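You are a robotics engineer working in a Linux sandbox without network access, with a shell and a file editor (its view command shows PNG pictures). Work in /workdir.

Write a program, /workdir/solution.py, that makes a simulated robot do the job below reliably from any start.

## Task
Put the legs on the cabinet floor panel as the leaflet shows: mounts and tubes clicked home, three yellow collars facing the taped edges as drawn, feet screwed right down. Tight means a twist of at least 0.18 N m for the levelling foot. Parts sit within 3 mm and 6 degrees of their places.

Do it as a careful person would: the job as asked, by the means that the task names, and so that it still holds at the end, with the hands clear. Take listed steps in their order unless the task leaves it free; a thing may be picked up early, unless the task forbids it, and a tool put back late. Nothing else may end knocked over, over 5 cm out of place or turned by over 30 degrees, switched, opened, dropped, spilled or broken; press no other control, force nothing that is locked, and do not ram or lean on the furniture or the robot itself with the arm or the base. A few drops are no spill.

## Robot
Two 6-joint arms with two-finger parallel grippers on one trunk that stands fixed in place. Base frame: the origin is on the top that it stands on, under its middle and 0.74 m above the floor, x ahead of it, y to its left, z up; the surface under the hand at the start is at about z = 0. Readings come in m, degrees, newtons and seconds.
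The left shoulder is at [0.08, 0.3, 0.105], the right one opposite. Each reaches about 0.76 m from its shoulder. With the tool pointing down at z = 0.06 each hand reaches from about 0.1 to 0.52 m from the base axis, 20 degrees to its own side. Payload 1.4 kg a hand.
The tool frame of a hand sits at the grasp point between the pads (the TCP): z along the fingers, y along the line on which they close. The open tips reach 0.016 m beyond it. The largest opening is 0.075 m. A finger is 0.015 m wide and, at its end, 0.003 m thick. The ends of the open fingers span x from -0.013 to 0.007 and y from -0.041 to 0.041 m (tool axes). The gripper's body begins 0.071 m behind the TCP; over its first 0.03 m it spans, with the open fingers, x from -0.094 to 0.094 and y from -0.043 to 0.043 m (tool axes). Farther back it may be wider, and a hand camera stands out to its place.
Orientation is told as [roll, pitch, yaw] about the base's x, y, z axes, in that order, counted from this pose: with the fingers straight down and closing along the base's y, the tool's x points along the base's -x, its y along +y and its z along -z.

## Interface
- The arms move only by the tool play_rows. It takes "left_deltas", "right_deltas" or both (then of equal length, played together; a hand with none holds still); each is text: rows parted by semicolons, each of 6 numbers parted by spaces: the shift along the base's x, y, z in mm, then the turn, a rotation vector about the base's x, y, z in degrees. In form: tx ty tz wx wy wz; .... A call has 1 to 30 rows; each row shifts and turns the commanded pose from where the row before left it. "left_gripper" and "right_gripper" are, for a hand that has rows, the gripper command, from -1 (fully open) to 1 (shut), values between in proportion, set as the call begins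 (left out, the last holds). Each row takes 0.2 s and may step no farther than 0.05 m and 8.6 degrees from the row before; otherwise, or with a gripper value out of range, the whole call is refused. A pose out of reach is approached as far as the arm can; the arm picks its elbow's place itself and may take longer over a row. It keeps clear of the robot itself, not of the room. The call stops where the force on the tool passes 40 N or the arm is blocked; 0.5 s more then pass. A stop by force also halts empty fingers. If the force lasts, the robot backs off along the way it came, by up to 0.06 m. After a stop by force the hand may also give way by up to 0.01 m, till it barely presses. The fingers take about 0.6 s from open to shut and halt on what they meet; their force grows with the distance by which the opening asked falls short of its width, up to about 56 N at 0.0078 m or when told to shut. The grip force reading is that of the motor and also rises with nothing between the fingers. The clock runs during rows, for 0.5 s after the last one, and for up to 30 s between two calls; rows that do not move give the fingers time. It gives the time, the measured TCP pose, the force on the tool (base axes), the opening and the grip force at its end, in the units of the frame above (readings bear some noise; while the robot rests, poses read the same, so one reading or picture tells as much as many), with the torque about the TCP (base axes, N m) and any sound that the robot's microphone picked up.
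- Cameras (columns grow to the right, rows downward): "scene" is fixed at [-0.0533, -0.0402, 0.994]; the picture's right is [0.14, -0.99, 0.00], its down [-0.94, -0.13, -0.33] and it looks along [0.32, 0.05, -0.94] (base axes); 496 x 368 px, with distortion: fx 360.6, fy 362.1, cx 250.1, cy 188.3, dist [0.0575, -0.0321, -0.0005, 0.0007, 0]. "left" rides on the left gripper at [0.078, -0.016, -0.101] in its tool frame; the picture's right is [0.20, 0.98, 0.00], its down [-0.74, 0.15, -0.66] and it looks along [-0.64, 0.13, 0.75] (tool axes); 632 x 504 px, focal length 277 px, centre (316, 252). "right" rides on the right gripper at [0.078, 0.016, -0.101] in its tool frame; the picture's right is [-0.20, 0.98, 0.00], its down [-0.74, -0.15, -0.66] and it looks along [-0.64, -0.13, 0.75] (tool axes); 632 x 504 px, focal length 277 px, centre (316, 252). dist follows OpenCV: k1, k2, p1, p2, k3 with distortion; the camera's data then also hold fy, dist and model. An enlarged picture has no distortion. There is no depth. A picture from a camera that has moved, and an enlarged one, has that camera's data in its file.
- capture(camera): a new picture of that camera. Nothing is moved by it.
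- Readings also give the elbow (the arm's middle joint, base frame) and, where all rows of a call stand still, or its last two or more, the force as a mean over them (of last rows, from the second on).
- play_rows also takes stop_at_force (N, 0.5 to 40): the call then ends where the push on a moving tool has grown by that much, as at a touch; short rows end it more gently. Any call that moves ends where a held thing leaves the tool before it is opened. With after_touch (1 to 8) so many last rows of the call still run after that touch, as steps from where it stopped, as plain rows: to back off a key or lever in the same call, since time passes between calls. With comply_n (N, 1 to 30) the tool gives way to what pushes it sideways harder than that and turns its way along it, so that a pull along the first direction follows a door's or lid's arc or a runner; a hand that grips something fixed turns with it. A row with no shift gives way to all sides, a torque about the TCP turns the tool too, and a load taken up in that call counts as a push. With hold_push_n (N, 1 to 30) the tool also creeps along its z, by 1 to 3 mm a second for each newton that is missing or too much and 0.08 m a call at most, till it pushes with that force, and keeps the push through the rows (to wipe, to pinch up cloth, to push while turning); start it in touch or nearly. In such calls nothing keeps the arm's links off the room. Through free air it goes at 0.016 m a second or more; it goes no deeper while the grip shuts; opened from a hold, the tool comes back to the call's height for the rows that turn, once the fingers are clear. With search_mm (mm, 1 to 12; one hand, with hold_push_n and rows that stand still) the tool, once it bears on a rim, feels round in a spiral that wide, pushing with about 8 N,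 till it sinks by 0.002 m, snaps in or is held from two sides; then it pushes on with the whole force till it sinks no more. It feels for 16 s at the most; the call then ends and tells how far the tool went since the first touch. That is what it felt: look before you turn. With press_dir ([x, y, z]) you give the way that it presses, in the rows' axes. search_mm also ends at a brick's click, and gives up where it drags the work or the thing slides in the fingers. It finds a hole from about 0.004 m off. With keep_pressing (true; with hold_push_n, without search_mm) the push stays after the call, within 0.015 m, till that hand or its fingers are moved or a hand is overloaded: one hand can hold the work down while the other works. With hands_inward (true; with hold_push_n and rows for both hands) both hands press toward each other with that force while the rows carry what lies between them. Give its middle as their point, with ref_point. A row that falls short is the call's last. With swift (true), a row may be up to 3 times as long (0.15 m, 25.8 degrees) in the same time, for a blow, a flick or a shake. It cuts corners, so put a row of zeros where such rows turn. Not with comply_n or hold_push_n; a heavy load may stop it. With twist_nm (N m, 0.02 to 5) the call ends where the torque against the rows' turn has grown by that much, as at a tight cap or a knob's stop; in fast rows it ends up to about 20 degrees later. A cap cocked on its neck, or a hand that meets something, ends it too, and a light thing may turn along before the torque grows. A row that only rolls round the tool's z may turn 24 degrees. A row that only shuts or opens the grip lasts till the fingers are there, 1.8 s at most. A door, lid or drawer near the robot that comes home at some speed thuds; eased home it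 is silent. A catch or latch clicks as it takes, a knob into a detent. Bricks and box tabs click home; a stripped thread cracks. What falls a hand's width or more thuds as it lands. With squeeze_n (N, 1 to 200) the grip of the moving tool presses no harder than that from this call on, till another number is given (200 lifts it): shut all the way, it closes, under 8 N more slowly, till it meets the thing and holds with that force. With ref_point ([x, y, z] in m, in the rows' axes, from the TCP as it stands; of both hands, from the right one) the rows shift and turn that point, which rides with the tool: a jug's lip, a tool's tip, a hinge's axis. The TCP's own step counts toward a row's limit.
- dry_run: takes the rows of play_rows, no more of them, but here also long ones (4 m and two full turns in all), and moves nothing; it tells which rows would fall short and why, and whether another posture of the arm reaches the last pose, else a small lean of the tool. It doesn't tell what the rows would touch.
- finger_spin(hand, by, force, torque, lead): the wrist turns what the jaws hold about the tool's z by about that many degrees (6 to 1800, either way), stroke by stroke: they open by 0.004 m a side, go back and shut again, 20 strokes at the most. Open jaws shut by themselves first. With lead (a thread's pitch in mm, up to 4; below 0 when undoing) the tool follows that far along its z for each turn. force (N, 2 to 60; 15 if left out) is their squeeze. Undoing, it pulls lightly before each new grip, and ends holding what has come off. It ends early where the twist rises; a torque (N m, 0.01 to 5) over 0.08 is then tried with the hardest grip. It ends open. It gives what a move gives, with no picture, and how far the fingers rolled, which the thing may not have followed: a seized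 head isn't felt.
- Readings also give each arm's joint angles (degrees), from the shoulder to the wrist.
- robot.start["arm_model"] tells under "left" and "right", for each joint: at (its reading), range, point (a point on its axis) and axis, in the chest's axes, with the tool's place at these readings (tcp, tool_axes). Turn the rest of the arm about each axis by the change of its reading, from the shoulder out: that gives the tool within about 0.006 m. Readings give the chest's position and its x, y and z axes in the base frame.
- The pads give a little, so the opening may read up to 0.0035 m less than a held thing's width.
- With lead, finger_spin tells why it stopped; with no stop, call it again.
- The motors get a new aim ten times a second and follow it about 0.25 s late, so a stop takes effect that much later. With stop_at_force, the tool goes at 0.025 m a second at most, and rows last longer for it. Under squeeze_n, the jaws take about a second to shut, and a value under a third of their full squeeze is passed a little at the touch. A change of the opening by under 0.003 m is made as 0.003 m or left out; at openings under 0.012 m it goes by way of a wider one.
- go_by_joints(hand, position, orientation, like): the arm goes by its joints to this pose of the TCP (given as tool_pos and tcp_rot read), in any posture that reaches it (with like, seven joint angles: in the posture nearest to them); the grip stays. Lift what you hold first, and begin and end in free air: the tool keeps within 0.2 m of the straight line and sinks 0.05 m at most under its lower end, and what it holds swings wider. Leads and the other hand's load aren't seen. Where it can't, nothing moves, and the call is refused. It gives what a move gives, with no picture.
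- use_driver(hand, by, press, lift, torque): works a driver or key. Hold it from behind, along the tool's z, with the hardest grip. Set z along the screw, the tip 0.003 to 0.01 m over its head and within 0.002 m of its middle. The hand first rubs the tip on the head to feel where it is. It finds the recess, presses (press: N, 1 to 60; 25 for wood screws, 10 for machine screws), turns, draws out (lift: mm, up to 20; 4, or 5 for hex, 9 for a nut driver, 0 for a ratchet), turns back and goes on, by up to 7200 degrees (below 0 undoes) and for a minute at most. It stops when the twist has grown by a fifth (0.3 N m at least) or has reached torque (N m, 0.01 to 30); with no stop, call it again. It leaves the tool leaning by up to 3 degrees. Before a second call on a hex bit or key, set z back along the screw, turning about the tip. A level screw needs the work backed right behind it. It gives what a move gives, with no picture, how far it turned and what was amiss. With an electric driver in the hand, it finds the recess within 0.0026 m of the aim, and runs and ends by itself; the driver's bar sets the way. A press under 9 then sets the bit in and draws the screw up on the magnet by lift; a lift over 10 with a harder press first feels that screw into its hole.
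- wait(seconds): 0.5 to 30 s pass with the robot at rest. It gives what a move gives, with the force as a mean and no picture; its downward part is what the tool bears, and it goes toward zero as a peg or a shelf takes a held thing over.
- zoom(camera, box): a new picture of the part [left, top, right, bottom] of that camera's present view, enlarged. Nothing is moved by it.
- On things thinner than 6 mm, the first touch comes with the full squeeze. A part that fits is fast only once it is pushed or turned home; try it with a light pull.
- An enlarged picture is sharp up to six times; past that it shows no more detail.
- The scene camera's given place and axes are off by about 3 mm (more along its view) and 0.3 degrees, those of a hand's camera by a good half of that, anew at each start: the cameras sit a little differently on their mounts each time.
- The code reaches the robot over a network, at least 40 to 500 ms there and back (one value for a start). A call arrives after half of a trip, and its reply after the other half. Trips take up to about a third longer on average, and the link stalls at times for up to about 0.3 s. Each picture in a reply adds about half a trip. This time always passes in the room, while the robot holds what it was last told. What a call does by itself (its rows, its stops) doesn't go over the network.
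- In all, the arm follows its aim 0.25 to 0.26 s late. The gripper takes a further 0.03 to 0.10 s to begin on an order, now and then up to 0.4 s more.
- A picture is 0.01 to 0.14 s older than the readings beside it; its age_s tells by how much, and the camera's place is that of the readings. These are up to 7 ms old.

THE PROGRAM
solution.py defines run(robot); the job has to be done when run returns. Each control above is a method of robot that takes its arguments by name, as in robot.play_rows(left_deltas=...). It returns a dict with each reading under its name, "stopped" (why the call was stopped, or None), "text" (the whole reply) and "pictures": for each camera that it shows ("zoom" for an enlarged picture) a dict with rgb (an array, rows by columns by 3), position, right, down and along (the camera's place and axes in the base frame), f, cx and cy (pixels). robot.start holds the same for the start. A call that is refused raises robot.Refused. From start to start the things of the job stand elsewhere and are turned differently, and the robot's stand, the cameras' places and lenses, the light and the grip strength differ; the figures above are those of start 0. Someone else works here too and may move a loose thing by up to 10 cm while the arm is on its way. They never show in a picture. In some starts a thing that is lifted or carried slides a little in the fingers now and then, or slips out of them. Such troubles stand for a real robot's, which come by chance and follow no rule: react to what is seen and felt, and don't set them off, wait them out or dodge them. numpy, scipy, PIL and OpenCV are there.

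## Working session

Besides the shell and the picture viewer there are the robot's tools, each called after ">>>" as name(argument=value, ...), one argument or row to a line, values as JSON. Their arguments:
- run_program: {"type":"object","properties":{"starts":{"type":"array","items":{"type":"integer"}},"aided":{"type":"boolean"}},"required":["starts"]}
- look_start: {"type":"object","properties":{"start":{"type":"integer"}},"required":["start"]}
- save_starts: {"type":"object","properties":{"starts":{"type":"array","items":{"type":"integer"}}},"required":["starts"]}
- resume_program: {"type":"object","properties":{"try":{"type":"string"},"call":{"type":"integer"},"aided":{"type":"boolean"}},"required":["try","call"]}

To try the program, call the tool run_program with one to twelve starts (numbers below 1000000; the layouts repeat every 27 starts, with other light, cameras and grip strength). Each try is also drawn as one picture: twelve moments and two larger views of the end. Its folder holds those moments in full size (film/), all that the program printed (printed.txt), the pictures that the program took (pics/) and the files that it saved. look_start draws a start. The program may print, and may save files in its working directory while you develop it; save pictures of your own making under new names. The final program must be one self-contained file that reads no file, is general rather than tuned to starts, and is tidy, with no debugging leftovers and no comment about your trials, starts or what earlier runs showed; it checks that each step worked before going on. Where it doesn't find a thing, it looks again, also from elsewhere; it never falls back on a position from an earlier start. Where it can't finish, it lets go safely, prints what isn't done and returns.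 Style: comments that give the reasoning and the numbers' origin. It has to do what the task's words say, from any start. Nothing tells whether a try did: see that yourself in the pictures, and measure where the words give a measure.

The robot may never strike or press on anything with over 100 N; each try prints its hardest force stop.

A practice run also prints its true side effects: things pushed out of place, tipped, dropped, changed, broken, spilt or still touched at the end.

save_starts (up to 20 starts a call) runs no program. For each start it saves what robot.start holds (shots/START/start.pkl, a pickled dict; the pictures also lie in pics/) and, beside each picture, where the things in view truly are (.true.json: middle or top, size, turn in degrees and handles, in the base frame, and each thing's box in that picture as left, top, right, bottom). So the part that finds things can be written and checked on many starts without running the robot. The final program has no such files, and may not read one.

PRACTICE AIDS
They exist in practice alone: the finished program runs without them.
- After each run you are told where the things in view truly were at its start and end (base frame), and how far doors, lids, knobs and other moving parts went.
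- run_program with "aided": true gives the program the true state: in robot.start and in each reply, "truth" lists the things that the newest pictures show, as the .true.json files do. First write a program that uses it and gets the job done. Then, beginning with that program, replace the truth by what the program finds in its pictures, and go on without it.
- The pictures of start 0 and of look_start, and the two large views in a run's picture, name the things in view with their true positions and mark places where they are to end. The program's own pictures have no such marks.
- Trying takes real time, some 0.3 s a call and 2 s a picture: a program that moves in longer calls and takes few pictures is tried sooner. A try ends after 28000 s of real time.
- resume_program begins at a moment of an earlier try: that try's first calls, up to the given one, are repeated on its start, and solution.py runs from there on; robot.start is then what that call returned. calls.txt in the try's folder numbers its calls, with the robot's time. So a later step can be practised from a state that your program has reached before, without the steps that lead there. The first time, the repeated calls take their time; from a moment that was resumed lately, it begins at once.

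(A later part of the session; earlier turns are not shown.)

```bash
cd /workdir && cat dev/f_arm.py
```

```text
STILL = np.zeros(6)
FULL_GAP = 0.075
# Joint stiffness (N m a radian), measured by pressing the shut fingers on the panel.
STIFFNESS = np.array([80.0, 80.0, 80.0, 10.0, 10.0, 10.0])
# Balls (x, y, z, radius) round the right hand that the robot keeps off its own upper arm, stand
# and base plate, fitted to what dry_run allows: the camera, the fingers' roots, the body, the tips.
HAND_BALLS = np.array([[70, 17, -100, 52], [73, 19, -170, 79], [2, 56, -52, 48], [2, -56, -52, 48],
                       [-74, 40, -62, 70], [-52, -44, -62, 62], [-29, 0, -12, 89]]) / 1000


def row_of(twist):
    return " ".join(f"{value:.3f}" for value in np.r_[1000 * twist[:3], np.degrees(twist[3:])])


class Trouble(Exception):
    """A step didn't go as planned."""


class Link:
    """Passes calls on to the robot and counts the catches that are heard to take and to let go."""

    def __init__(self, robot):
        self.robot, self.clicks = robot, 0

    def call(self, control, **arguments):
        try:
            reply = getattr(self.robot, control)(**arguments)
        except self.robot.Refused as refusal:
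            raise Trouble(f"{control} was refused: {refusal}") from refusal
        heard = re.findall(r"[a-z]+", str(reply.get("heard", "")))
        self.clicks += heard.count("snap") - heard.count("pop")
        return reply

    def enlarged(self, camera, whole, points, least):
        """An enlarged picture round these points; whole is a plain view with the camera's present pose."""
        pixels = whole.project(points)
        low, high = np.clip(pixels.min(0), 0, whole.size), np.clip(pixels.max(0), 0, whole.size)
        half = whole.size / 2 * np.clip(1.1 * ((high - low) / whole.size).max(), least, 1.0)
        middle = np.clip((low + high) / 2, half, whole.size - half)
        box = [int(round(edge)) for edge in np.r_[middle - half, middle + half]]
        return self.call("zoom", camera=camera, box=box)["pictures"]["zoom"]


class Arm:
    """One arm. Its pose is the true one as far as known: the reading with the learnt errors."""

    def __init__(self, link, side, start):
        self.link, self.side = link, side
        self.outward = 1 if side == "left" else -1
        self.kin = Kinematics(start["arm_model"][side], np.array(start["chest position"]))
        self.q = np.radians(start[side + "_joint angles"])[JOINTS]
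        self.direction = np.zeros(6)      # the side of its backlash that each joint lies on
        self.part = self.hold = None      # the part in the fingers, and its pose in the tool's frame
        self.wound = 0.0                  # the force (N) with which it is commanded to bear down
        self.opening = FULL_GAP           # the gap at which the fingers last stood open
        self.note(start)
        self.lens = View(start["pictures"][side])
        self.lens_place = self.read.inv() * self.lens.given

    def note(self, reply):
        self.reply = reply
        q = np.radians(reply[self.side + "_joint angles"])[JOINTS]
        self.direction = np.clip(self.direction + (q - self.q) / np.radians(0.15), -1, 1)
        self.q = q
        turn = Rotation.from_euler("xyz", reply[self.side + "_tcp_rot"], degrees=True).as_matrix()
        self.read = Pose(reply[self.side + "_tool_pos"], turn @ TOOL_DOWN)
        self.fix = self.kin.correction(q, self.direction)
        self.pose = self.fix * self.read * self.kin.jaws
        self.force = np.array(reply[self.side + "_contact_force"])
        self.torque = np.array(reply[self.side + "_ft_torque"])
        self.gap = reply[self.side + "_finger_gap"]
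        if self.part:
            self.part.pose = self.pose * self.hold

    def posture(self):
        q = self.kin.inverse(self.read)
        return self.q if q is None else q

    def play(self, twists, gap=None, **options):
        """Play twists (m, radians) as rows, cut to the allowed length; False if twist_nm ended them."""
        rows = []
        for twist in twists:
            pieces = int(max(norm(twist[:3]) / 0.045, norm(twist[3:]) / 0.14)) + 1
            rows += [row_of(twist / pieces)] * pieces
        if gap is not None:
            options[self.side + "_gripper"] = float(np.clip(1 - 2 * gap / FULL_GAP, -1, 1))
            self.opening = gap or self.opening
        for first in range(0, len(rows), 30):
            self.note(self.link.call("play_rows", **{self.side + "_deltas": ";".join(rows[first:first + 30])}, **options))
            stopped = self.reply.get("stopped")
            if stopped:    # the robot then takes the measured pose as the commanded one
                self.wound = 0.0
            if stopped and "twist_nm" in options and "torque" in stopped:
                return False
            if stopped:
                raise Trouble(stopped)
        return True

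    def grip(self, gap, squeeze=200):
        self.play([STILL], gap, squeeze_n=squeeze)

    def twists_through(self, postures):
        poses = [self.kin.forward(q)[0] for q in postures]
        return [a.twist_to(b) for a, b in zip(poses, poses[1:])]

    def follow(self, postures, gap=None):
        """Go through joint postures. Rows are relative, so the arm's present sag is carried along."""
        if postures:
            self.play(self.twists_through([self.posture()] + postures) + [STILL], gap)

    def would_reach(self, pose, rise):
        """Whether the robot, which keeps clear of itself, would come down on a pose from rise (m) above it."""
        stops = [self.posture(), self.within_reach(pose.raised(rise + 0.06)), self.kin.solve(pose.raised(rise)), self.kin.solve(pose)]
        if any(q is None for q in stops):
            return False
        path = stops[:1] + [q for a, b, count in zip(stops, stops[1:], (12, 3, 2)) for q in np.linspace(a, b, count + 1)[1:]]
        reply = self.link.call("dry_run", **{self.side + "_deltas": ";".join(map(row_of, self.twists_through(path)))})
        short = re.search(r"fall short: row ([\d, ]+)", reply["text"])
        return not short or max(map(int, re.findall(r"\d+", short[1]))) < 15

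    def line(self, pose, step=0.012):
        """Go straight to a pose that is near."""
        end = self.kin.solve(pose)
        if self.kin.margin(end) < -1:
            raise Trouble("a pose is out of reach")
        # The reading's error changes along the way, but over a short line it changes evenly.
        whole = self.read.twist_to(self.kin.correction(end, self.direction).inv() * pose * self.kin.jaws.inv())
        count = int(max(norm(whole[:3]) / step, norm(whole[3:]) / 0.08)) + 1
        self.play([whole / count] * count + [STILL])

    def miss(self, pose):
        """How far (m) the tool is from a pose; a turn counts as at 0.1 m from the TCP."""
        twist = self.pose.twist_to(pose)
        return max(norm(twist[:3]), 0.1 * norm(twist[3:]))

    def settle(self, pose, tolerance=0.001, tries=4):
        """Friction leaves each move about 1 mm off, so correct until it happens to be close."""
        for _ in range(tries):
            if self.miss(pose) < tolerance:
                break
            self.line(pose)
            if norm(self.force) > 12:    # more than the joints' friction
                break
        if self.miss(pose) > tolerance + 0.004:
            raise Trouble(f"the {self.side} hand is held up {1000 * self.miss(pose):.0f} mm short")

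    def shift(self, height):
        rows = int(abs(height) / 0.004) + 1
        self.play([np.r_[height / rows * UP, 0, 0, 0]] * rows + [STILL])

    def sink(self, most, lowest=0.0):
        """Go down until the tool bears on something or is at the lowest height; returns the length commanded.

        The first step is the longest, since friction swallows some 5 mm of it."""
        done, step = 0.0, 0.009
        while done < most + 0.01 and self.pose.p[2] > lowest:
            before = self.pose.p[2]
            self.shift(-step)
            done += step
            if self.force[2] > 4.5 or (done > 0.01 and step > 0.004 > 0.0015 > before - self.pose.p[2] and self.force[2] > 2):
                break
            step = 0.0025 if lowest else 0.005
        return done

    def bearing(self, q, point, force):
        """What to command so that, at posture q, the tool bears straight down at a point.

        Soft joints would tip the tool and let it skid, so each joint is commanded past its
        place by just what the force will bend it back."""
        lever = point - self.kin.true_pose(q).p
        return q + force * self.kin.jacobian(q).T @ np.r_[-UP, np.cross(lever, -UP)] / STIFFNESS

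    def bear(self, point, force, gap=None):
        """Change the force with which the tool bears down at a point."""
        q, forces = self.posture(), np.linspace(self.wound, force, int(abs(force - self.wound) / 7) + 3)
        self.wound = force
        self.play(self.twists_through([self.bearing(q, point, each) for each in forces]) + [STILL], gap)

    def strength(self, q, point, wanted):
        """How much of a wanted force (N) the arm can bear down with at posture q.

        The robot counts an arm as blocked once its command lies 0.15 m from where it is."""
        for force in range(wanted, 0, -4):
            aim = self.bearing(q, point, force)
            if self.kin.margin(aim) > 0 and norm(self.kin.forward(aim)[0].p - point) < 0.15 and self.own_clearance(aim) > 0:
                return force
        return 0

    def press(self, point, done):
        """Press at a point, ever harder, until done(), nearly at the 40 N stop, or as hard as the arm can."""
        with contextlib.suppress(Trouble):
            while not done() and self.force[2] < 35 and self.wound < 55:
                self.bear(point, self.wound + np.clip((37 - self.force[2]) / 3, 1.5, 8))
                log('      press', round(self.wound), self.force, round(1000 * self.pose.p[2], 1), self.link.clicks)
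                if "out of reach" in self.reply["text"]:
                    break
        # It stays bearing a little: a pull would undo the catch.
        self.bear(point, np.clip(self.wound - self.force[2] + 4, 0, self.wound))
        self.wound = 0.0

    def orbit(self, point, degrees, drop=0.0, **options):
        """Turn the tool about the upright through a point, bearing down as before; False if twist_nm ended it."""
        shares = np.linspace(0, 1, int(abs(degrees) / 7) + 2)
        postures = [self.kin.solve(self.pose.turned_about(point, about_z(degrees * share)).raised(-drop * share))
                    for share in shares]
        if min(map(self.kin.margin, postures)) < -1:
            raise Trouble("a turn is out of reach")
        return self.play(self.twists_through([self.bearing(q, point, self.wound) for q in postures]) + [STILL], **options)

    def azimuth(self, point):
        return heading(np.asarray(point) - self.kin.base)

    def own_clearance(self, q):
        """How far (m) a posture is from those at which the robot stops short of its own body."""
        tool, _, at = self.kin.forward(q)
        balls = tool(HAND_BALLS[:, :3] * [1, -self.outward, 1])
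        upper, lifted = (at[2] - at[1]) / norm(at[2] - at[1]), balls - at[1]
        standing = np.abs(balls - self.kin.base * [1, 1, 0])
        gaps = np.array([lifted - upper * np.maximum(lifted @ upper, 0)[:, None], np.maximum(standing - [0, 0, 0.078], 0),
                         np.maximum(standing - [0.01, 0.088, 0.014], 0)])
        return (np.linalg.norm(gaps, axis=2) - [[0], [0.03], [-0.004]] - HAND_BALLS[:, 3]).min()

    def within_reach(self, pose, margin=4.0):
        """The posture for a pose, with as little extra lean away from the shoulder as it takes."""
        across = about_z(self.azimuth(pose.p))[:, 1]
        for extra in range(0, 61, 3):
            leaning = pose.turned_about(pose.p, rot(-across * np.radians(extra)))
            if self.kin.margin(self.kin.inverse(leaning)) > margin - 6:
                q = self.kin.solve(leaning)
                if self.kin.margin(q) > margin:
                    return q
        return None

    def between(self, start, end):
        """Postures from start to end, evenly by the joints, in steps of 5 degrees or 25 mm."""
        if end is None:
            raise Trouble("a pose is out of reach")
        distance = norm(self.kin.forward(start)[0].p - self.kin.forward(end)[0].p)
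        count = int(max(np.degrees(np.abs(end - start).max()) / 5, distance / 0.025)) + 1
        return [start + (end - start) * (i + 1) / count for i in range(count)]

    def look(self, points=None):
        """A picture from the hand's camera, enlarged round the points if any are given."""
        # The pose that comes with a picture strays by up to 1 mm from the hand's reading. The
        # reading is used instead, so that what is seen is measured exactly from the fingers.
        given = self.read * self.lens_place
        self.lens.pose = self.fix * given * self.kin.camera_seat()
        view = View(self.link.call("capture", camera=self.side)["pictures"][self.side] if points is None
                    else self.link.enlarged(self.side, self.lens, points, 0.4))
        view.given, view.pose = given, self.lens.pose
        view.hidden = cover(view, self.hand(), 3)
        return view

    def hand(self):
        return [self.pose(solid) for solid in hand_solids(self.gap + 0.001)]

    def links(self):
        """Rough solids round the whole arm, which is 0.1 m thick at most, to mask it in pictures."""
        at = self.fix(self.kin.forward(self.q)[2])
        joints = [self.kin.base * [1, 1, 0], at[1], at[2], at[3], at[4], self.pose([-0.04, 0, -0.11]),
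                  self.pose(self.lens_place.p)]
        ball = lathe((30, -50), (55, -20), (55, 20), (30, 50))[::4]
        # The forearm is cranked: it begins 0.06 m beside the elbow's axis.
        balls = [joint + ball * (1.8 if i == 2 else 1.0) for i, joint in enumerate(joints)]
        return [np.vstack(pair) for pair in zip(balls, balls[1:])] + self.hand()
```

```bash
cd /workdir && cat dev/g_survey.py; cat t2.py
```

```text
# The table is mapped in cells of 4 mm, over all that the hands can reach.
CELL = 0.004
MAP_X, MAP_Y = np.arange(-0.1, 0.8, CELL), np.arange(-0.6, 0.7, CELL)
# The black kinds' radii (mm) at these heights (m) when they stand on the table.
LEVELS = (0.008, 0.02, 0.032, 0.05, 0.07, 0.095)
PROFILES = {"mount": (26, 22, 22, 0, 0, 0), "foot": (13, 13, 26, 0, 0, 0), "tube": (18,) * 6}
# The arms' base plates and the scene camera's pole.
ROBOT_STANDS = [prism(rectangle(24, 96, y - 100, y + 100), 0, 20) for y in (300, -300)] + [prism(circle(45), 0, 20)]


class Part:
    def __init__(self, kind, pose):
        self.kind, self.pose = kind, pose

    def pieces(self):
        return [(COLOURS[self.kind], SHAPES[self.kind])]

    def solids(self):
        return [self.pose(solid) for solid in SHAPES[self.kind]]

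    def middle(self):
        return self.pose([-0.009 * (self.kind == "collar"), 0, HEIGHTS[self.kind] / 2])


def solids_of(parts):
    return [solid for part in parts for solid in part.solids()]


def colour_masks(view):
    """Where a picture shows the green mat, and black and yellow things.

    Ratios of colours hold in sun and shadow: in logarithms the mat's green exceeds its red and
    blue by 0.14 to 0.27 and that of grey things by under 0.08; yellow has 0.8 more red than blue."""
    if not view.masks:
        red, green, blue = np.log(cv2.GaussianBlur(view.rgb.astype(np.float32), (0, 0), 1.2) + 6).transpose(2, 0, 1)
        yellow = red - blue > 0.75
        mat = (green - (red + blue) / 2 > 0.12) & ~yellow & (view.hidden == 0)
        level = np.median(green[mat]) if mat.any() else 4.4
        view.masks = {"mat": mat & (green > level - 1.6), "yellow": yellow,
                      "black": (green < level - 1.6) | (~mat & ~yellow & (green < level - 0.25))}
    return view.masks


def on_level(view, image, z):
    """A picture laid on the map's cells at a height; 0 where they are out of view."""
    camera = np.array([[view.f, 0, view.centre[0]], [0, view.f, view.centre[1]], [0, 0, 1]]) @ view.pose.R.T
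    mapping = camera @ np.c_[[0, CELL, 0], [CELL, 0, 0], [MAP_X[0], MAP_Y[0], z] - view.pose.p]
    laid = cv2.warpPerspective(image.astype(np.float32), mapping, (len(MAP_Y), len(MAP_X)),
                               flags=cv2.INTER_LINEAR | cv2.WARP_INVERSE_MAP)
    depth = mapping[2, 0] * np.arange(len(MAP_Y)) + mapping[2, 1] * np.arange(len(MAP_X))[:, None] + mapping[2, 2]
    return laid * (depth > 0.04)


def mat_seen(views, z):
    """The map's cells through which, at a height, some picture shows the mat."""
    mats = [cv2.erode(colour_masks(view)["mat"].astype(np.uint8), np.ones((5, 5))) for view in views]
    return np.any([on_level(view, mat, z) > 0.9 for view, mat in zip(views, mats)], axis=0)


def table_edge(views):
    """The y at which the mat ends on the left, beyond the left arm's base plate."""
    lengths = CELL * mat_seen(views, 0.0)[(MAP_X > 0) & (MAP_X < 0.6)].sum(0)
    return min(MAP_Y[(MAP_Y > 0.4) & (lengths < 0.12)], default=MAP_Y[-1])


def footprints(solids, border):
    """The map's cells that lie under the solids or within the border (m) of them."""
    under = np.zeros((len(MAP_X), len(MAP_Y)), np.uint8)
    for solid in solids:
        cells = (solid[:, 1::-1] - [MAP_Y[0], MAP_X[0]]) / CELL
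        cv2.fillConvexPoly(under, np.round(cells[hull_of(cells)]).astype(np.int32), 1)
    return cv2.dilate(under, np.ones((2 * round(border / CELL) + 1,) * 2)) > 0


def disc_mean(grid, inner, outer):
    """The mean of a map over a ring (radii in mm) round each cell."""
    radii = 1000 * CELL * np.hypot(*np.mgrid[-12:13, -12:13])
    ring = ((radii >= inner) & (radii <= outer)).astype(np.float32)
    return cv2.filter2D(grid, -1, ring / ring.sum())


def collar_match(grid, yaw):
    """By how much a map is fuller under a collar's ring and plate than in and round them, at each cell."""
    x, y = np.tensordot(about_z(-yaw)[:2, :2], 1000 * CELL * np.mgrid[-12:13, -12:13], 1)
    radii = np.hypot(x, y)
    within = ((abs(radii - 20.5) < 2.5) & (x < 15)) | ((abs(x + 29) < 2.5) & (abs(y) < 20))
    # Seen only at a slant, the ring looks filled, so its inside counts for little.
    around = ((abs(radii - 33) < 4) & (x > -18)) + 0.4 * ((radii < 11) | ((abs(y) < 8) & (x > 0) & (radii < 29)))
    return cv2.filter2D(grid, -1, within / within.sum() - around / around.sum())


def likely_places(views, others, panel):
    """(score, kind, pose), best first: places where all pictures show a kind's colour within
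    its shape, and some show another just round it."""
    def laid(view, mask, z):
        return np.where(on_panel, on_level(view, mask, z + PANEL_TOP), on_level(view, mask, z))

    on_panel = footprints([panel(PANEL_SHAPE)], 0)
    votes = {colour: np.zeros((len(LEVELS), len(MAP_X), len(MAP_Y)), np.float32) for colour in ("black", "yellow")}
    seen = np.zeros_like(votes["black"])
    for view in views:
        masks, clear = colour_masks(view), (view.hidden | cover(view, others, 1)) == 0
        for level, z in enumerate(LEVELS):
            seen[level] += laid(view, clear, z)
            for colour in votes:
                votes[colour][level] += laid(view, masks[colour] & clear, z)
    on_table = disc_mean(np.float32(mat_seen(views, 0.0) | on_panel), 36, 48) > 0.3
    places, possible = [], on_table & ~footprints(ROBOT_STANDS, 0.015) & (MAP_X[:, None] > 0.03)
    for kind, colour in COLOURS.items():
        full = (votes[colour] / (seen + 0.1)) ** 2
        if kind == "collar":
            by_turn = np.array([collar_match(full[0], yaw) for yaw in range(0, 360, 15)])
            score, yaws = by_turn.max(0), 15 * by_turn.argmax(0)
        else:
            within = np.mean([disc_mean(grid, 0, r - 3) for grid, r in zip(full, PROFILES[kind]) if r], axis=0)
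            around = np.mean([disc_mean(grid, r + 4 if r else 0, max(r + 14, 30)) for grid, r in zip(full, PROFILES[kind])], axis=0)
            score, yaws = within - around, np.zeros_like(within)
        peaks = (score == cv2.dilate(score, np.ones((7, 7)))) & (score > 0.15) & possible
        places += [(score[i, j], kind, flat_pose(MAP_X[i], MAP_Y[j], PANEL_TOP * on_panel[i, j], yaws[i, j]))
                   for i, j in zip(*np.nonzero(peaks))]
    return sorted(places, key=lambda place: -place[0])


def clearest(views, part, others, count):
    """The views that show most pixels of a part."""
    def pixels(view):
        if not view.inside(view.project(part.middle())) or view.depth(part.middle()) < 0.06:
            return 0.0
        shown = cover(view, part.solids())
        clear = shown & ~(view.hidden | cover(view, others))
        return clear.sum() * (clear.sum() / (shown.sum() + 1)) ** 3

    worth = np.array([pixels(view) for view in views])
    return [views[i] for i in np.argsort(-worth)[:count] if worth[i] > 60]


def fit_standing(views, part, others, spreads, turns=(0,)):
    """Fit a part that stands within 3 spreads (mm) of its pose; returns the share and length seen."""
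    fits = []
    for spread, turn in itertools.product(spreads, turns):
        pose = part.pose * flat_pose(0, 0, 0, turn)
        freedom = freedom_about(pose, pose, (spread, spread, 0.5), (0.1, 0.1, 8))
        sweep = (0, 1, 5) if part.kind in ("mount", "collar") else (0, 1)
        fits.append(fit_outline(views, part.pieces(), pose, freedom, others, sweep, 0.0005))
        if fits[-1][1] > 0.8:
            break
    part.pose, share, length = max(fits, key=lambda fit: fit[1])
    return share, length


def find_parts(views, wanted, panel, others, least):
    """Parts that stand on the table or the panel, of the kinds in the list, apart from the known solids.

    least: the merit asked of a find. Parts have 1.25 to 1.9, less under glare; other things up to 1."""
    found, tried = [], []
    places = likely_places(views, others, panel)
    for _, kind, place in places[:80]:
        spot, missing = place.p, list(wanted)
        for part in found:
            missing.remove(part.kind)
        if kind not in missing or any(norm(spot - other) < 0.02 for other in tried) \
                or any(norm(spot - part.pose.p) < 0.038 for part in found):
            continue
        tried.append(spot)
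        # Every kind that is likely about here is tried; its outline and its fill decide.
        known, rivals = others + solids_of(found), []
        for score, rival, pose in places:
            if norm((pose.p - spot)[:2]) < 0.015:
                part = Part(rival, pose)
                turns = {"mount": (0, 45), "collar": (0, 45, -45, 90, -90, 135, -135, 180)}.get(rival, (0,))
                share, length = fit_standing(clearest(views, part, known, 3), part, known, (3,) if rival == "collar" else (3, 6), turns)
                if share > 0.45 and share + score > least and length > 0.1:
                    rivals.append((share + score, part))
        best = max(rivals, key=lambda rival: rival[0], default=(0, None))[1]
        if best and best.kind in missing:
            found.append(best)
    for part in found:
        known = others + solids_of(other for other in found if other is not part)
        fit_standing(clearest(views, part, known, 4), part, known, (1,))
    return found


def is_gone(view, part, others):
    """Whether a picture shows bare mat in a part's place. Glare, or an arm in the way, proves nothing."""
    if view.depth(part.middle()) < 0.06 or not view.inside(view.project(part.middle())):
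        return False
    place = cover(view, part.solids())
    shown = (place & ~(view.hidden | cover(view, others, 2))) > 0
    if shown.sum() < max(150, 0.4 * place.sum()):
        return False
    slack = 2 * int(0.003 * view.scale(part.middle())) + 1
    bare = cv2.erode(colour_masks(view)["mat"].astype(np.uint8), np.ones((slack, slack)))
    return bare[shown].mean() > 0.35


def clutter_heights(views, known):
    """How high (m) things that aren't among the known solids may stand on each cell.

    A spot is empty if some picture shows the mat through it."""
    heights = np.full((len(MAP_X), len(MAP_Y)), np.inf, np.float32)
    for z in np.arange(0.09, -0.001, -0.015):
        heights[mat_seen(views, z)] = max(z, 0.0)
    heights[footprints(known, 0.012)] = 0
    plates = footprints(ROBOT_STANDS, 0.03)
    heights[plates] = np.minimum(heights[plates], 0.02)
    # What was never seen through (leaflets, the room beyond the mat) is taken to be the taller
    # the wider it is: it rises about as steeply as the leaflet leans.
    inside = CELL * cv2.distanceTransform(np.isinf(heights).astype(np.uint8), cv2.DIST_L2, 5)
    heights = np.where(inside > 0, 0.09 + 2.0 * np.maximum(inside - 0.03, 0), heights).astype(np.float32)
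    return cv2.dilate(cv2.morphologyEx(heights, cv2.MORPH_OPEN, np.ones((3, 3))), np.ones((5, 5)))
from lv import *
import lv,time,json
lv.log=lambda *a:None
class Fake: pass
def setup(n):
    r=Fake(); r.start=pickle.load(open(f'shots/{n}/start.pkl','rb'))
    arms=[Arm(None,s,r.start) for s in('left','right')]
    T={}
    for f in glob.glob(f'shots/{n}/**/*.true.json',recursive=True):
        J=json.load(open(f)); J=J if isinstance(J,list) else J.get('things',J)
        for t in J: T[(t['name'],tuple(t['centre']))]=t
    panel,parts=truth_parts(list(T.values())); b=Bench(panel); b.loose=[Part(k,P) for k,P in parts]
    for d in glob.glob(f'runs/017_start{n}/map.pkl')[:n!=7]:
        M=pickle.load(open(d,'rb')); b.clutter=M['H']; b.clutter[footprints(ROBOT_STANDS,.03)]=.02
    return arms,b
def put(a,q):
    a.q=q; a.read=a.kin.forward(q)[0]; a.pose=a.kin.true_pose(q)
if __name__=='__main__':
  for n in map(int,sys.argv[1:]):
    arms,b=setup(n); t=time.time(); out=[]
    for kind in list(HANDLING):
        for it in range(10):
            if not b.open_legs(kind): break
            m=b.next_move(arms,kind)
            if m is None: out.append(kind+' NONE%d'%len([p for p in b.loose if p.kind==kind])); break
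            a=m.arm; lean=round(np.degrees(np.arcsin(m.grasp.R[2,0]*-1))*-1)
            put(a,a.kin.solve((m.part.pose*m.grasp).raised(.0)))
            pts=np.vstack([hand_points(a,HANDLING[kind].width),m.grasp.inv()(np.vstack(SHAPES[kind])[::3])])
            goal=(m.goal*m.grasp).raised(HANDLING[kind].entry+.012 if m.leg is not None else .015)
            r=b.route(a,goal,pts,b.posts(m.part),.03)
            cl=min(b.clearance(a.kin.true_pose(q)(pts),b.posts(m.part))[0] for q in r[1]) if r else -1
            out.append(f"{kind[0]}{'~' if m.leg is None else m.leg}{a.side[0].upper()}{-lean}:{m.cost:.1f}[{1000*a.own_clearance(a.q):.0f}]"+(f"({cl*1000:.0f})" if cl<.02 else ''))
            if m.leg is None: m.part.pose=m.goal
            else: b.loose.remove(m.part); b.fitted[m.leg][kind]=b.panel.inv()*m.goal
    print(n,round(time.time()-t),' '.join(out),flush=True)
```

```bash
cd /workdir && cat dev/a_geom.py dev/b_kin.py
```

```text
import collections
import contextlib
import functools
import itertools
import re

import cv2
import numpy as np
from scipy.optimize import least_squares
from scipy.spatial.transform import Rotation

UP = np.array([0.0, 0.0, 1.0])
TOOL_DOWN = np.diag([-1.0, 1.0, -1.0])    # tool axes at roll = pitch = yaw = 0


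def rot(vector):
    """Rotation matrix of a rotation vector (radians)."""
    return cv2.Rodrigues(np.asarray(vector, float))[0]


def rotvec(matrix):
    return Rotation.from_matrix(matrix).as_rotvec()


def about_z(degrees):
    return rot([0.0, 0.0, np.radians(degrees)])


def wrap(degrees, period=360.0):
    return (degrees + period / 2) % period - period / 2


def heading(vector):
    return np.degrees(np.arctan2(vector[1], vector[0]))


def norm(vector):
    return float(np.linalg.norm(vector))


def angle_about(axis, a, b):
    """The turn (radians) about the axis from direction a to direction b."""
    across = [axis[1] * a[2] - axis[2] * a[1], axis[2] * a[0] - axis[0] * a[2], axis[0] * a[1] - axis[1] * a[0]]
    return np.arctan2(b @ across, a @ b - (a @ axis) * (b @ axis))


class Pose:
    """A rigid frame: origin p and axes R (as columns)."""

    def __init__(self, p=(0, 0, 0), R=None):
        self.p = np.array(p, float)
        self.R = np.eye(3) if R is None else np.array(R, float)

    def __mul__(self, other):
        return Pose(self.p + self.R @ other.p, self.R @ other.R)

    def __call__(self, points):
        return np.asarray(points, float) @ self.R.T + self.p

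    def inv(self):
        return Pose(-self.R.T @ self.p, self.R.T)

    def shifted(self, shift):
        return Pose(self.p + shift, self.R)

    def raised(self, height):
        return Pose(self.p + height * UP, self.R)

    def nudged(self, twist):
        """Shifted by twist[:3] and turned about its own origin by twist[3:], both in base axes."""
        return Pose(self.p + twist[:3], rot(twist[3:]) @ self.R)

    def twist_to(self, other):
        return np.r_[other.p - self.p, rotvec(other.R @ self.R.T)]

    def turned_about(self, point, turn):
        return Pose(point + turn @ (self.p - point), turn @ self.R)

    @property
    def yaw(self):
        return heading(self.R[:, 0])

    @property
    def tilt(self):
        return np.degrees(np.arccos(np.clip(self.R[2, 2], -1, 1)))


def flat_pose(x, y, z, yaw=0.0):
    return Pose((x, y, z), about_z(yaw))


def tool_pose(point, azimuth, lean):
    """Fingers leaning from straight down toward the azimuth; the pads stay upright."""
    return Pose(point, about_z(azimuth) @ rot([0.0, -np.radians(lean), 0.0]) @ TOOL_DOWN)


class View:
    """A picture without distortion, with the camera's corrected pose (right, down, along)."""

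    def __init__(self, picture, fix=Pose()):
        self.rgb = np.ascontiguousarray(picture["rgb"])
        self.f = float(picture["f"])
        self.centre = np.array([picture["cx"], picture["cy"]], float)
        axes = np.array([picture["right"], picture["down"], picture["along"]], float).T
        self.given = Pose(picture["position"], Rotation.from_matrix(axes).as_matrix())
        self.pose = fix * self.given
        self.size = np.array(self.rgb.shape[1::-1])
        self.shades, self.masks = {}, {}
        self.hidden = np.zeros(self.rgb.shape[:2], np.uint8)    # 1 where the robot is in the way

    def project(self, points, pose=None):
        pose = pose or self.pose
        local = (np.asarray(points, float) - pose.p) @ pose.R
        return local[..., :2] / np.maximum(local[..., 2:], 1e-3) * self.f + self.centre

    def depth(self, points):
        return (points - self.pose.p) @ self.pose.R[:, 2]

    def scale(self, point):
        """Pixels a metre at a point; nothing of interest is nearer than the fingertips."""
        return self.f / max(self.depth(point), 0.12)

    def rays(self, pixels):
        flat = (np.asarray(pixels, float) - self.centre) / self.f
        return np.concatenate([flat, np.ones(flat.shape[:-1] + (1,))], -1) @ self.pose.R.T

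    def on_plane(self, pixels, z):
        rays = self.rays(pixels)
        return self.pose.p + rays * (z - self.pose.p[2]) / np.minimum(rays[..., 2:], -1e-3)

    def inside(self, pixels, border=2):
        return np.all((pixels > border) & (pixels < self.size - 1 - border), axis=-1)


JOINTS = [0, 1, 3, 4, 5, 6]    # the third of the seven readings is a joint that this arm lacks


class Kinematics:
    """The nominal arm of robot.start["arm_model"] and its errors, learnt from pictures."""

    # Errors: 6 joint offsets, 4 sags (rad per N m, joints 2 to 5), 6 backlashes, the arm's
    # stand (shift, tilt) and the camera's seat (shift, turn). Means and spreads are those of
    # hand-camera measurements of this arm; the seat's are the ones that the manual gives.
    ERROR_MEAN = np.r_[np.zeros(6), np.radians([0.04, 0.08, 0.24, 0.28]),
                       np.radians([-0.13, -0.01, -0.01, 0, -0.06, -0.04]),
                       0, 0, 0, 0, np.radians(-0.9), 0, np.zeros(6)]
    ERROR_SPREAD = np.r_[np.radians([1.0, 0.7, 0.7, 2.0, 2.0, 3.0]), np.radians([0.03, 0.06, 0.08, 0.2]),
                         np.radians([0.03] * 6), 0.02, 0.012, 0.005, np.radians([0.4, 0.4, 0.6]),
                         [0.002] * 3, np.radians([0.17] * 3)]

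    def __init__(self, model, chest):
        self.q0 = np.radians(model["at"])[JOINTS]
        self.limits = np.radians(model["range"])[JOINTS]
        self.points = np.array(model["point"])[JOINTS] + chest
        self.axes = np.array(model["axis"])[JOINTS]
        self.axes /= np.linalg.norm(self.axes, axis=1)[:, None]
        axes = Rotation.from_matrix(np.array(model["tool_axes"]).T).as_matrix()
        self.home = Pose(np.array(model["tcp"]) + chest, axes)
        self.base = self.points[0]
        self.cross = self.points[5] + self.axes[5] * ((self.points[4] - self.points[5]) @ self.axes[5])
        self.errors = self.ERROR_MEAN.copy()
        self.jaws = Pose()    # the middle between the pads lies up to 2.5 mm beside the TCP that is read

    def forward(self, q):
        """The tool's pose, and each joint's axis and a point on it."""
        R, t = np.eye(3), np.zeros(3)
        axes, points = np.empty((6, 3)), np.empty((6, 3))
        for i in range(6):
            axes[i], points[i] = R @ self.axes[i], R @ self.points[i] + t
            R = R @ rot(self.axes[i] * (q[i] - self.q0[i]))
            t = points[i] - R @ self.points[i]
        return Pose(R @ self.home.p + t, R @ self.home.R), axes, points

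    def inverse(self, pose):
        """Joint angles for a pose as the motors read it (elbow up), or None.

        Joints 2 to 4 are parallel, and the last two axes meet in the arm's plane."""
        (spin, pitch, _, _, swing, roll), (_, shoulder, elbow, wrist, _, _) = self.axes, self.points
        target = (pose * self.home.inv())(self.cross)
        d1 = angle_about(spin, self.cross - self.base, target - self.base)
        back = rot(-spin * d1)
        turn = back @ pose.R @ self.home.R.T
        d234 = angle_about(pitch, roll, turn @ roll)
        tipped = rot(pitch * d234)
        d5 = angle_about(swing, roll, tipped.T @ turn @ roll)
        d6 = angle_about(roll, swing, rot(-swing * d5) @ tipped.T @ turn @ swing)
        span = self.base + back @ (target - self.base) - tipped @ (self.cross - wrist) - shoulder
        upper, fore = elbow - shoulder, wrist - elbow
        cosine = (span @ span - upper @ upper - fore @ fore) / (2 * norm(upper) * norm(fore))
        if abs(cosine) > 1:
            return None
        d3 = np.arccos(cosine) - angle_about(pitch, upper, fore)
        d2 = angle_about(pitch, upper + rot(pitch * d3) @ fore, span)
        return self.q0 + wrap(np.array([d1, d2, d3, d234 - d2 - d3, d5, d6]), 2 * np.pi)

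    def jacobian(self, q):
        tool, axes, points = self.forward(q)
        return np.vstack([np.cross(axes, tool.p - points).T, axes.T])

    def margin(self, q):
        """Degrees to the nearest joint limit."""
        if q is None:
            return -np.inf
        return np.degrees(min((q - self.limits[:, 0]).min(), (self.limits[:, 1] - q).min()))

    def gravity_torques(self, q):
        """From rough link masses (kg); only the shape matters, the sag factors are fitted."""
        tool, axes, at = self.forward(q)
        centres = np.array([(at[1] + at[2]) / 2, (at[2] + at[3]) / 2, (at[3] + at[4]) / 2, at[5],
                            tool.p - 0.11 * tool.R[:, 2]])
        weights = 9.81 * np.array([1.4, 1.0, 0.45, 0.4, 0.6])
        torques = np.zeros(6)
        for i in range(1, 6):
            moment = weights[i - 1:] @ (centres[i - 1:] - at[i])
            torques[i] = axes[i, 1] * moment[0] - axes[i, 0] * moment[1]
        return torques

    def correction(self, q, direction, errors=None, torques=None):
        """The motion that takes the tool from where it is read to where it is."""
        e = self.errors if errors is None else errors
        torques = self.gravity_torques(q) if torques is None else torques
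        bend = e[:6] + e[10:16] * direction
        bend[1:5] += e[6:10] * torques[1:5]
        stand = Pose().turned_about(self.base, rot(e[19:22])).shifted(e[16:19])
        return stand * self.forward(q + bend)[0] * self.forward(q)[0].inv()

    def camera_seat(self, errors=None):
        e = self.errors if errors is None else errors
        return Pose(e[22:25], rot(e[25:28]))

    def solve(self, pose):
        """Joint readings at which the tool truly has this pose, or None."""
        pose = pose * self.jaws.inv()
        q = self.inverse(pose)
        for _ in range(2):
            if q is not None:
                q = self.inverse(self.correction(q, 0.0).inv() * pose)
        return q

    def true_pose(self, q):
        return self.correction(q, 0.0) * self.forward(q)[0] * self.jaws

    def calibrate(self, shots):
        """Fit the errors to shots: (q, direction, given camera pose, seen pose, its weights).

        Returns each shot's misfit in standard deviations."""
        torques = [self.gravity_torques(shot[0]) for shot in shots]

        def misfit(x):
            e = self.ERROR_MEAN + x * self.ERROR_SPREAD
            seat = self.camera_seat(e)
            return np.concatenate([weights @ seen.twist_to(self.correction(q, direction, e, torque) * given * seat)
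                                   for (q, direction, given, seen, weights), torque in zip(shots, torques)])

        x, trust = (self.errors - self.ERROR_MEAN) / self.ERROR_SPREAD, np.ones(6 * len(shots))
        for _ in range(3):
            misses = misfit(x)
            rows = np.array([misfit(x + 0.01 * unit) - misses for unit in np.eye(len(x))]).T / 0.01
            for _ in range(4):    # a shot that disagrees with the others loses its weight
                step = np.linalg.solve(rows.T * trust @ rows + np.eye(len(x)), -rows.T * trust @ misses - x)
                sizes = np.sqrt(((misses + rows @ step).reshape(-1, 6) ** 2).mean(axis=1))
                trust = np.repeat(1 / (1 + (sizes / 2) ** 2), 6)
            x = x + step
        self.errors = self.ERROR_MEAN + x * self.ERROR_SPREAD
        return sizes
```

```bash
cd /workdir && cat dev/c_holes.py dev/d_fit.py; cat lv.py; ls runs | tail -20
```

```text
# The panel's frame lies in the middle of its top face; -x points to the FRONT tape and -y to
# the END tape. Sizes are measured in hand-camera pictures.
PANEL_TOP = 0.018
LEG_PLACES = np.array([[0.088, -0.092, 0], [0.088, 0.092, 0], [-0.088, -0.092, 0], [-0.088, 0.092, 0]])
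PEG_PLACES = 0.016 * np.array([[1, 1, 0], [-1, 1, 0], [-1, -1, 0], [1, -1, 0]])
HOLES = (LEG_PLACES[:, None] + PEG_PLACES).reshape(-1, 3)
HOLE_RADIUS = 0.004
TAPES = np.array([point for along in np.linspace(-0.04, 0.04, 17) for point in ([-0.115, along, 0], [along, -0.115, 0])])


def dark_spots(view):
    """Middles (pixels) of the dark spots that have a hole's size if they lie on the panel."""
    grey = cv2.cvtColor(view.rgb, cv2.COLOR_RGB2GRAY).astype(np.float32)
    widest = int(2.6 * HOLE_RADIUS * view.f / (view.pose.p[2] - PANEL_TOP)) + 5
    paper = cv2.morphologyEx(cv2.GaussianBlur(grey, (0, 0), 1.0), cv2.MORPH_CLOSE, np.ones((widest | 1,) * 2))
    dark = (grey < 0.72 * paper) & (paper > 60)
    _, _, stats, middles = cv2.connectedComponentsWithStats(dark.astype(np.uint8))
    stats, middles = stats[1:], middles[1:]
    rays = view.rays(middles)
    depth = (view.pose.p[2] - PANEL_TOP) / np.maximum(-rays[:, 2], 1e-3)
    area = np.pi * (HOLE_RADIUS * view.f / depth) ** 2 * np.maximum(-rays[:, 2], 1e-3)
    good = (stats[:, 4] > 0.5 * area) & (stats[:, 4] < 1.7 * area + 8) & (stats[:, 4] > 6)
    good &= (stats[:, 4] > 0.5 * stats[:, 2] * stats[:, 3]) & view.inside(middles, stats[:, 2:4].max(1)[:, None] / 2 + 1)
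    return middles[good]


def vote_for_panel(view, panel, reach, turns):
    """The panel's pose that puts most holes on dark spots, up to reach (m) from the given one."""
    ground, best = view.on_plane(dark_spots(view), PANEL_TOP), (4.0, None)
    # Each pairing of a spot with a hole proposes a shift; the right one suits many other pairs.
    for turn in turns:
        turned = panel.turned_about(panel.p, about_z(turn))
        shifts = (ground[:, None] - turned(HOLES)).reshape(-1, 3)
        shifts = shifts[np.linalg.norm(shifts, axis=1) < reach]
        if len(shifts):
            votes = np.exp(-((shifts[:, None] - shifts) ** 2).sum(2) / 0.007 ** 2).sum(1)
            if votes.max() > best[0]:
                best = (votes.max(), turned.shifted(shifts[votes.argmax()]))
    return best[1]


def match_holes(view, panel, reach):
    """The camera's pose from the panel's holes, which lie up to reach (m) from where expected.

    Returns the pose and the matrix that weighs a twist from it, or None."""
    spots, holes = dark_spots(view), panel(HOLES)
    seen = vote_for_panel(view, panel, reach, range(-12, 13, 2))
    if seen is None:
        return None
    pose, loose = panel * seen.inv() * view.pose, np.r_[[1 / 0.02] * 3, [1 / 0.06] * 3]
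    for tolerance in (0.014, 0.012, 0.008, 0.004, 0.002, 0.001):
        gaps = np.linalg.norm(view.project(holes, pose)[:, None] - spots, axis=2)
        hit = gaps.min(1) < tolerance * view.f / np.linalg.norm(holes - pose.p, axis=1)
        if hit.sum() < 7:
            return None
        targets, start = spots[gaps.argmin(1)[hit]], pose
        fit = least_squares(lambda x: np.r_[(view.project(holes[hit], start.nudged(x)) - targets).ravel(), 0.1 * loose * x],
                            np.zeros(6), loss="soft_l1")
        pose = start.nudged(fit.x)
    if np.sqrt(np.mean(fit.fun[:-6] ** 2)) > 0.4 or hit.reshape(4, 4).any(1).sum() < 3:
        return None
    # Spots are found to 0.15 px; what the arm's model can't explain is 0.35 mm and 0.08 degrees.
    covariance = np.linalg.inv(fit.jac.T @ fit.jac) * 0.15 ** 2 + np.diag([0.00035] * 3 + [0.0014] * 3) ** 2
    return pose, np.linalg.cholesky(np.linalg.inv(covariance)).T


def panel_in(view, guess):
    """The panel's pose anywhere within 0.25 m of the guess; the yellow tapes tell its sides."""
    panel = vote_for_panel(view, guess, 0.25, range(-90, 90, 2))
    if panel is None:
        return None
    # The holes look the same after half a turn, and nearly so after a quarter.
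    turned = [panel.turned_about(panel.p, about_z(turn)) for turn in (0, 90, 180, 270)]
    yellow = [sample(shade(view, "yellow"), view.project(pose(TAPES))[None]).mean() for pose in turned]
    return turned[int(np.argmax(yellow))]


OUTLINE_STEP = 0.002


def prism(outline, z0, z1):
    """Corners (m) of an upright convex solid; the arguments are in mm."""
    outline = np.asarray(outline, float)
    return np.vstack([np.c_[outline, np.full(len(outline), z)] for z in (z0, z1)]) / 1000


def circle(radius, x=0.0, y=0.0, start=0.0, end=360.0, count=36):
    angles = np.radians(np.linspace(start, end, count, endpoint=end - start < 360))
    return np.c_[x + radius * np.cos(angles), y + radius * np.sin(angles)]


def rectangle(x0, x1, y0, y1):
    return np.array([[x0, y0], [x1, y0], [x1, y1], [x0, y1]], float)


def lathe(*profile, x=0.0, y=0.0):
    """A convex turned solid from (radius, z) pairs in mm."""
    return np.vstack([np.c_[circle(radius, x, y), np.full(36, z)] for radius, z in profile]) / 1000


def hull_of(pixels):
    """Indices of a point set's outline, clockwise in the picture."""
    return cv2.convexHull(pixels.astype(np.float32), returnPoints=False)[:, 0]


def cover(view, solids, grow=0):
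    """Mask of the pixels that convex solids (corners in the base frame) cover."""
    mask = np.zeros(view.rgb.shape[:2], np.uint8)
    for solid in solids:
        depth = view.depth(solid)
        if depth.max() > 0.02:
            pixels = np.clip(view.project(solid[depth > 0.01]), -20000, 20000)
            cv2.fillConvexPoly(mask, np.round(pixels[hull_of(pixels)] * 8).astype(np.int32), 1, shift=3)
    return cv2.dilate(mask, np.ones((2 * grow + 1,) * 2)) if grow else mask


def outline(view, solids, pose):
    """Points (in the part's frame) along its silhouette, with their outward normals in the picture."""
    points, normals, hulls = [], [], []
    for solid in solids:
        solid = solid[view.depth(pose(solid)) > 0.03]
        if len(solid) < 3:
            continue
        pixels = view.project(pose(solid))
        order = hull_of(pixels)
        corners, pixels = solid[order], pixels[order]
        hulls.append(pixels)
        steps, sides = np.roll(corners, -1, 0) - corners, np.roll(pixels, -1, 0) - pixels
        run = np.r_[0, np.cumsum(np.linalg.norm(sides, axis=1))]
        stride = OUTLINE_STEP * view.scale(pose(corners.mean(0)))
        at = np.arange(stride / 2, run[-1], stride)
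        k = np.searchsorted(run, at, side="right") - 1
        length = (run[k + 1] - run[k])[:, None]
        points.append(corners[k] + steps[k] * (at - run[k])[:, None] / length)
        normals.append(sides[k][:, ::-1] * [1, -1] / length)
    points, normals = np.vstack([np.empty((0, 3))] + points), np.vstack([np.empty((0, 2))] + normals)
    shown = view.inside(view.project(pose(points)), 4)
    points, normals = points[shown], normals[shown]
    # A point is on the silhouette if the spot just outside it belongs to none of the solids.
    beyond, free = view.project(pose(points)) + 1.5 * normals, np.ones(len(points), bool)
    for pixels in hulls:
        outward = (np.roll(pixels, -1, 0) - pixels)[:, ::-1] * [1, -1]
        free &= (beyond @ outward.T > (pixels * outward).sum(1)).any(1)
    return points[free], normals[free]


def sample(image, pixels):
    grid = pixels.astype(np.float32).reshape(-1, pixels.shape[-2], 2)
    return cv2.remap(image, grid, None, cv2.INTER_LINEAR, borderMode=cv2.BORDER_REPLICATE).reshape(pixels.shape[:-1])


def shade(view, colour):
    """A picture in which a thing of this colour is higher than what surrounds it.

    Logarithms make the edges equally strong in light and in shadow."""
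    if colour not in view.shades:
        red, green, blue = np.log(cv2.GaussianBlur(view.rgb.astype(np.float32), (0, 0), 0.7) + 8).transpose(2, 0, 1)
        view.shades[colour] = {"black": -green, "white": (red + blue) / 2, "yellow": red - blue}[colour]
    return view.shades[colour]


def find_edges(view, colour, pixels, normals, reach):
    """Along each normal, the offset (pixels) of the best fall in shade, and the fall's height."""
    offsets = np.arange(-reach - 1.0, reach + 1.5, 0.5)
    line = np.mean([sample(shade(view, colour), (pixels + side * normals[:, ::-1] * [1, -1])[:, None]
                           + offsets[:, None] * normals[:, None]) for side in (-1.5, 0, 1.5)], axis=0)
    # The place is taken from plain brightness: in logarithms it would lean to the dark side.
    fall = line[:, :-4] - line[:, 4:]
    k = (fall * np.exp(-(offsets[2:-2] / (1.5 * reach)) ** 2)).argmax(1)
    rows = np.arange(len(k))[:, None]
    near = np.clip(k[:, None] + np.arange(-2, 7), 0, len(offsets) - 1)
    plain = line[rows, near] if colour == "yellow" else np.exp(line[rows, near] * (-1 if colour == "black" else 1))
    slope = np.abs(np.diff(plain, axis=1)) ** 2 + 1e-9
    middles = (offsets[near[:, 1:]] + offsets[near[:, :-1]]) / 2
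    return (slope * middles).sum(1) / slope.sum(1), fall[rows[:, 0], k]


def edge_support(view, colour, pixels, normals, width):
    """0 to 1 at each pixel: how clearly the shade falls across it along the normal."""
    image = shade(view, colour)
    fall = sample(image, pixels - width * normals) - sample(image, pixels + width * normals)
    return np.clip(fall / 0.35, -0.3, 1.0)


def visible_outlines(view, pieces, pose, hidden):
    """For each (colour, solids) of a thing, the outline that neither the mask nor a later piece hides."""
    found = []
    for colour, solids in pieces[::-1]:
        points, normals = outline(view, solids, pose)
        columns, rows = np.round(view.project(pose(points))).astype(int).T
        good = hidden[rows, columns] == 0
        if good.any():
            found.append((view, colour, points[good], normals[good]))
        if len(pieces) > 1:
            hidden = hidden | cover(view, [pose(solid) for solid in solids], 2)
    return found


def sweep_outline(outlines, pose, twists, width):
    """For each twist of the thing, the number of outline points within width (m) of an edge."""
    turns = Rotation.from_rotvec(twists[:, 3:]).as_matrix() @ pose.R
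    score = np.zeros(len(twists))
    for view, colour, points, normals in outlines:
        every = len(points) // 60 + 1
        moved = points[::every] @ turns.transpose(0, 2, 1) + (pose.p + twists[:, :3])[:, None]
        score += every * edge_support(view, colour, view.project(moved), normals[::every],
                                      max(1.2, width * view.scale(pose.p))).sum(1)
    return score


def fit_outline(views, pieces, pose, freedom, others=(), sweep=(), slack=0.00012):
    """Refine a thing's pose so that its silhouette lies on the pictures' edges.

    freedom: rows of twists (about the thing's origin), each one standard deviation long.
    others: solids that hide the thing or merge with it.
    sweep: rows of freedom to be searched first, over three deviations either way.
    slack: how well (m) the model and the cameras' poses can be expected to agree.
    Returns the pose, the share of the visible silhouette that lies on an edge, and its length (m)."""
    start, x = pose, np.zeros(len(freedom))
    masks = [view.hidden | cover(view, others, int(0.001 * view.scale(pose.p)) + 1) for view in views]

    def outlines_at(where):
        return [found for view, mask in zip(views, masks) for found in visible_outlines(view, pieces, where, mask)]

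    if sweep:
        outlines, span, width = outlines_at(pose), 3.0, 0.0025
        for _ in range(3):
            trials = np.tile(x, (9 ** len(sweep), 1))
            trials[:, list(sweep)] += list(itertools.product(np.linspace(-span, span, 9), repeat=len(sweep)))
            score = sweep_outline(outlines, start, trials @ freedom, width) - 0.1 * (trials ** 2).sum(1)
            x, span, width = trials[score.argmax()], span / 3, width / 2
    for reach in (0.003, 0.0015, 0.001, 0.001):
        pose, rows, misses, strong = start.nudged(x @ freedom), [], [], []
        for view, colour, points, normals in outlines_at(pose):
            pixels, scale = view.project(pose(points)), view.scale(pose.p)
            offsets, heights = find_edges(view, colour, pixels, normals, max(2, round((reach + slack) * scale)))
            noise = 0.2 + slack * scale    # pixels
            moves = [view.project(pose.nudged(0.01 * twist)(points)) - pixels for twist in freedom]
            rows.append((np.array(moves) * normals).sum(2).T / 0.01 / noise)
            misses.append(offsets / noise)
            strong.append(np.clip(heights / 0.3, 0, 1) * (heights > 0.08))
        if sum(map(len, rows)) < 12:
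            return start, 0.0, 0.0
        rows, misses, strong = np.vstack(rows), np.concatenate(misses), np.concatenate(strong)
        step = np.zeros(len(x))
        for tolerance in (6.0, 4.0, 2.5, 2.0, 2.0):
            weights = 0.3 * strong / (1 + ((misses - rows @ step) / tolerance) ** 2) ** 2
            step = np.linalg.solve(rows.T * weights @ rows + np.eye(len(x)), rows.T * weights @ misses - x)
        x = x + step
    share = float(np.mean(strong * (np.abs(misses - rows @ step) < 2.5)))
    return start.nudged(x @ freedom), share, len(rows) * OUTLINE_STEP


def freedom_about(pose, frame, shifts, turns):
    """Twists of a thing that may shift (mm) along and turn (degrees) about a frame's axes."""
    rows = [np.r_[axis * size / 1000, 0, 0, 0] for axis, size in zip(frame.R.T, shifts)]
    for axis, size in zip(frame.R.T, turns):
        turn = axis * np.radians(size)
        rows.append(np.r_[np.cross(turn, pose.p - frame.p), turn])
    return np.array(rows)
import pickle,glob,sys
for f in sorted(glob.glob('/workdir/dev/[a-j]_*.py')): exec(open(f).read())
from mont import mont
np.set_printoptions(precision=2,suppress=True,linewidth=170)
def load(d=None):
    d=d or sorted(glob.glob('/workdir/runs/*'))[-1]
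    out={}
    for s in pickle.load(open(d+'/views.pkl','rb')):
        if 'f' not in s: out[s['name']]=s; continue
        v=View(dict(rgb=s['rgb'] if 'rgb' in s else cv2.imdecode(s['jpg'],1),f=s['f'],cx=s['cx'],cy=s['cy'],position=s['p'],right=s['R'][:,0],down=s['R'][:,1],along=s['R'][:,2])); v.meta=s; out[s['name']]=v
        if 'hid' in s: v.hidden=cv2.imdecode(s['hid'],0)
    return out
def bgr(v,gamma=0.55,flip=False,name=True):
    im=(255*(v.rgb[:,:,::-1]/255.)**gamma).astype(np.uint8).copy()
    for solids,p,R in v.meta.get('fits',()):
        P=Pose(p,R)
        for u in v.project(P(outline(v,solids,P)[0])): cv2.circle(im,(int(u[0]*8),int(u[1]*8)),5,(0,0,255) if v.hidden[int(u[1]),int(u[0])]==0 else (255,120,0),-1,cv2.LINE_AA,3)
    if flip: im=im[::-1,::-1].copy()
    if name: cv2.putText(im,v.meta['name'],(5,22),0,.7,(0,0,255),2)
    return im
KINDS={'leg mount':'mount','leg tube':'tube','plinth collar':'collar','levelling foot':'foot'}
def truth_parts(truth,panel=None):
    T=[t for t in truth if 'panel' in t['name']][0]; tp=flat_pose(*T['centre'][:2],.018,T['yaw']+90)
    M=panel*tp.inv() if panel is not None else Pose(); out=[]
    for t in truth:
        if t['name'] in KINDS:
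            k=KINDS[t['name']]; P=flat_pose(*t['centre'][:2],t['foot_top_z'][0],t['yaw']+90)
            if k=='collar': P=P.shifted(P.R[:,0]*.0067)
            out.append((k,M*P))
    return M*tp,out
def survey_data(d):
    V=load(d); S=pickle.load(open(d+'/state.pkl','rb')); panel=Pose(*S['panel'])
    c=V['scene_close']; fix=match_holes(c,panel,.02)[0]*c.pose.inv()
    for n,v in V.items():
        if n.startswith('scene'): v.pose=fix*v.pose
        v.hidden=cover(v,v.meta['block'],3)
    return V,S,panel
def log(*a): pass
def save(*a,**k): pass
if __name__=="__main__":
    V=load(sorted(glob.glob('/workdir/runs/'+sys.argv[1]+'*'))[-1]); pat=sys.argv[4] if len(sys.argv)>4 else ''
    mont([bgr(v,flip=v.rgb.shape[0]>400) for n,v in V.items() if isinstance(v,View) and re.search(pat,n)],'v/a.png',int(sys.argv[2]),float(sys.argv[3]))
028_start2
028_start3
029_start3
030_start3
031_start3
032_start3
033_start1
034_start1
034_start10
034_start11
034_start12
034_start2
034_start3
034_start4
034_start5
034_start6
034_start7
034_start8
034_start9
035_start1
```

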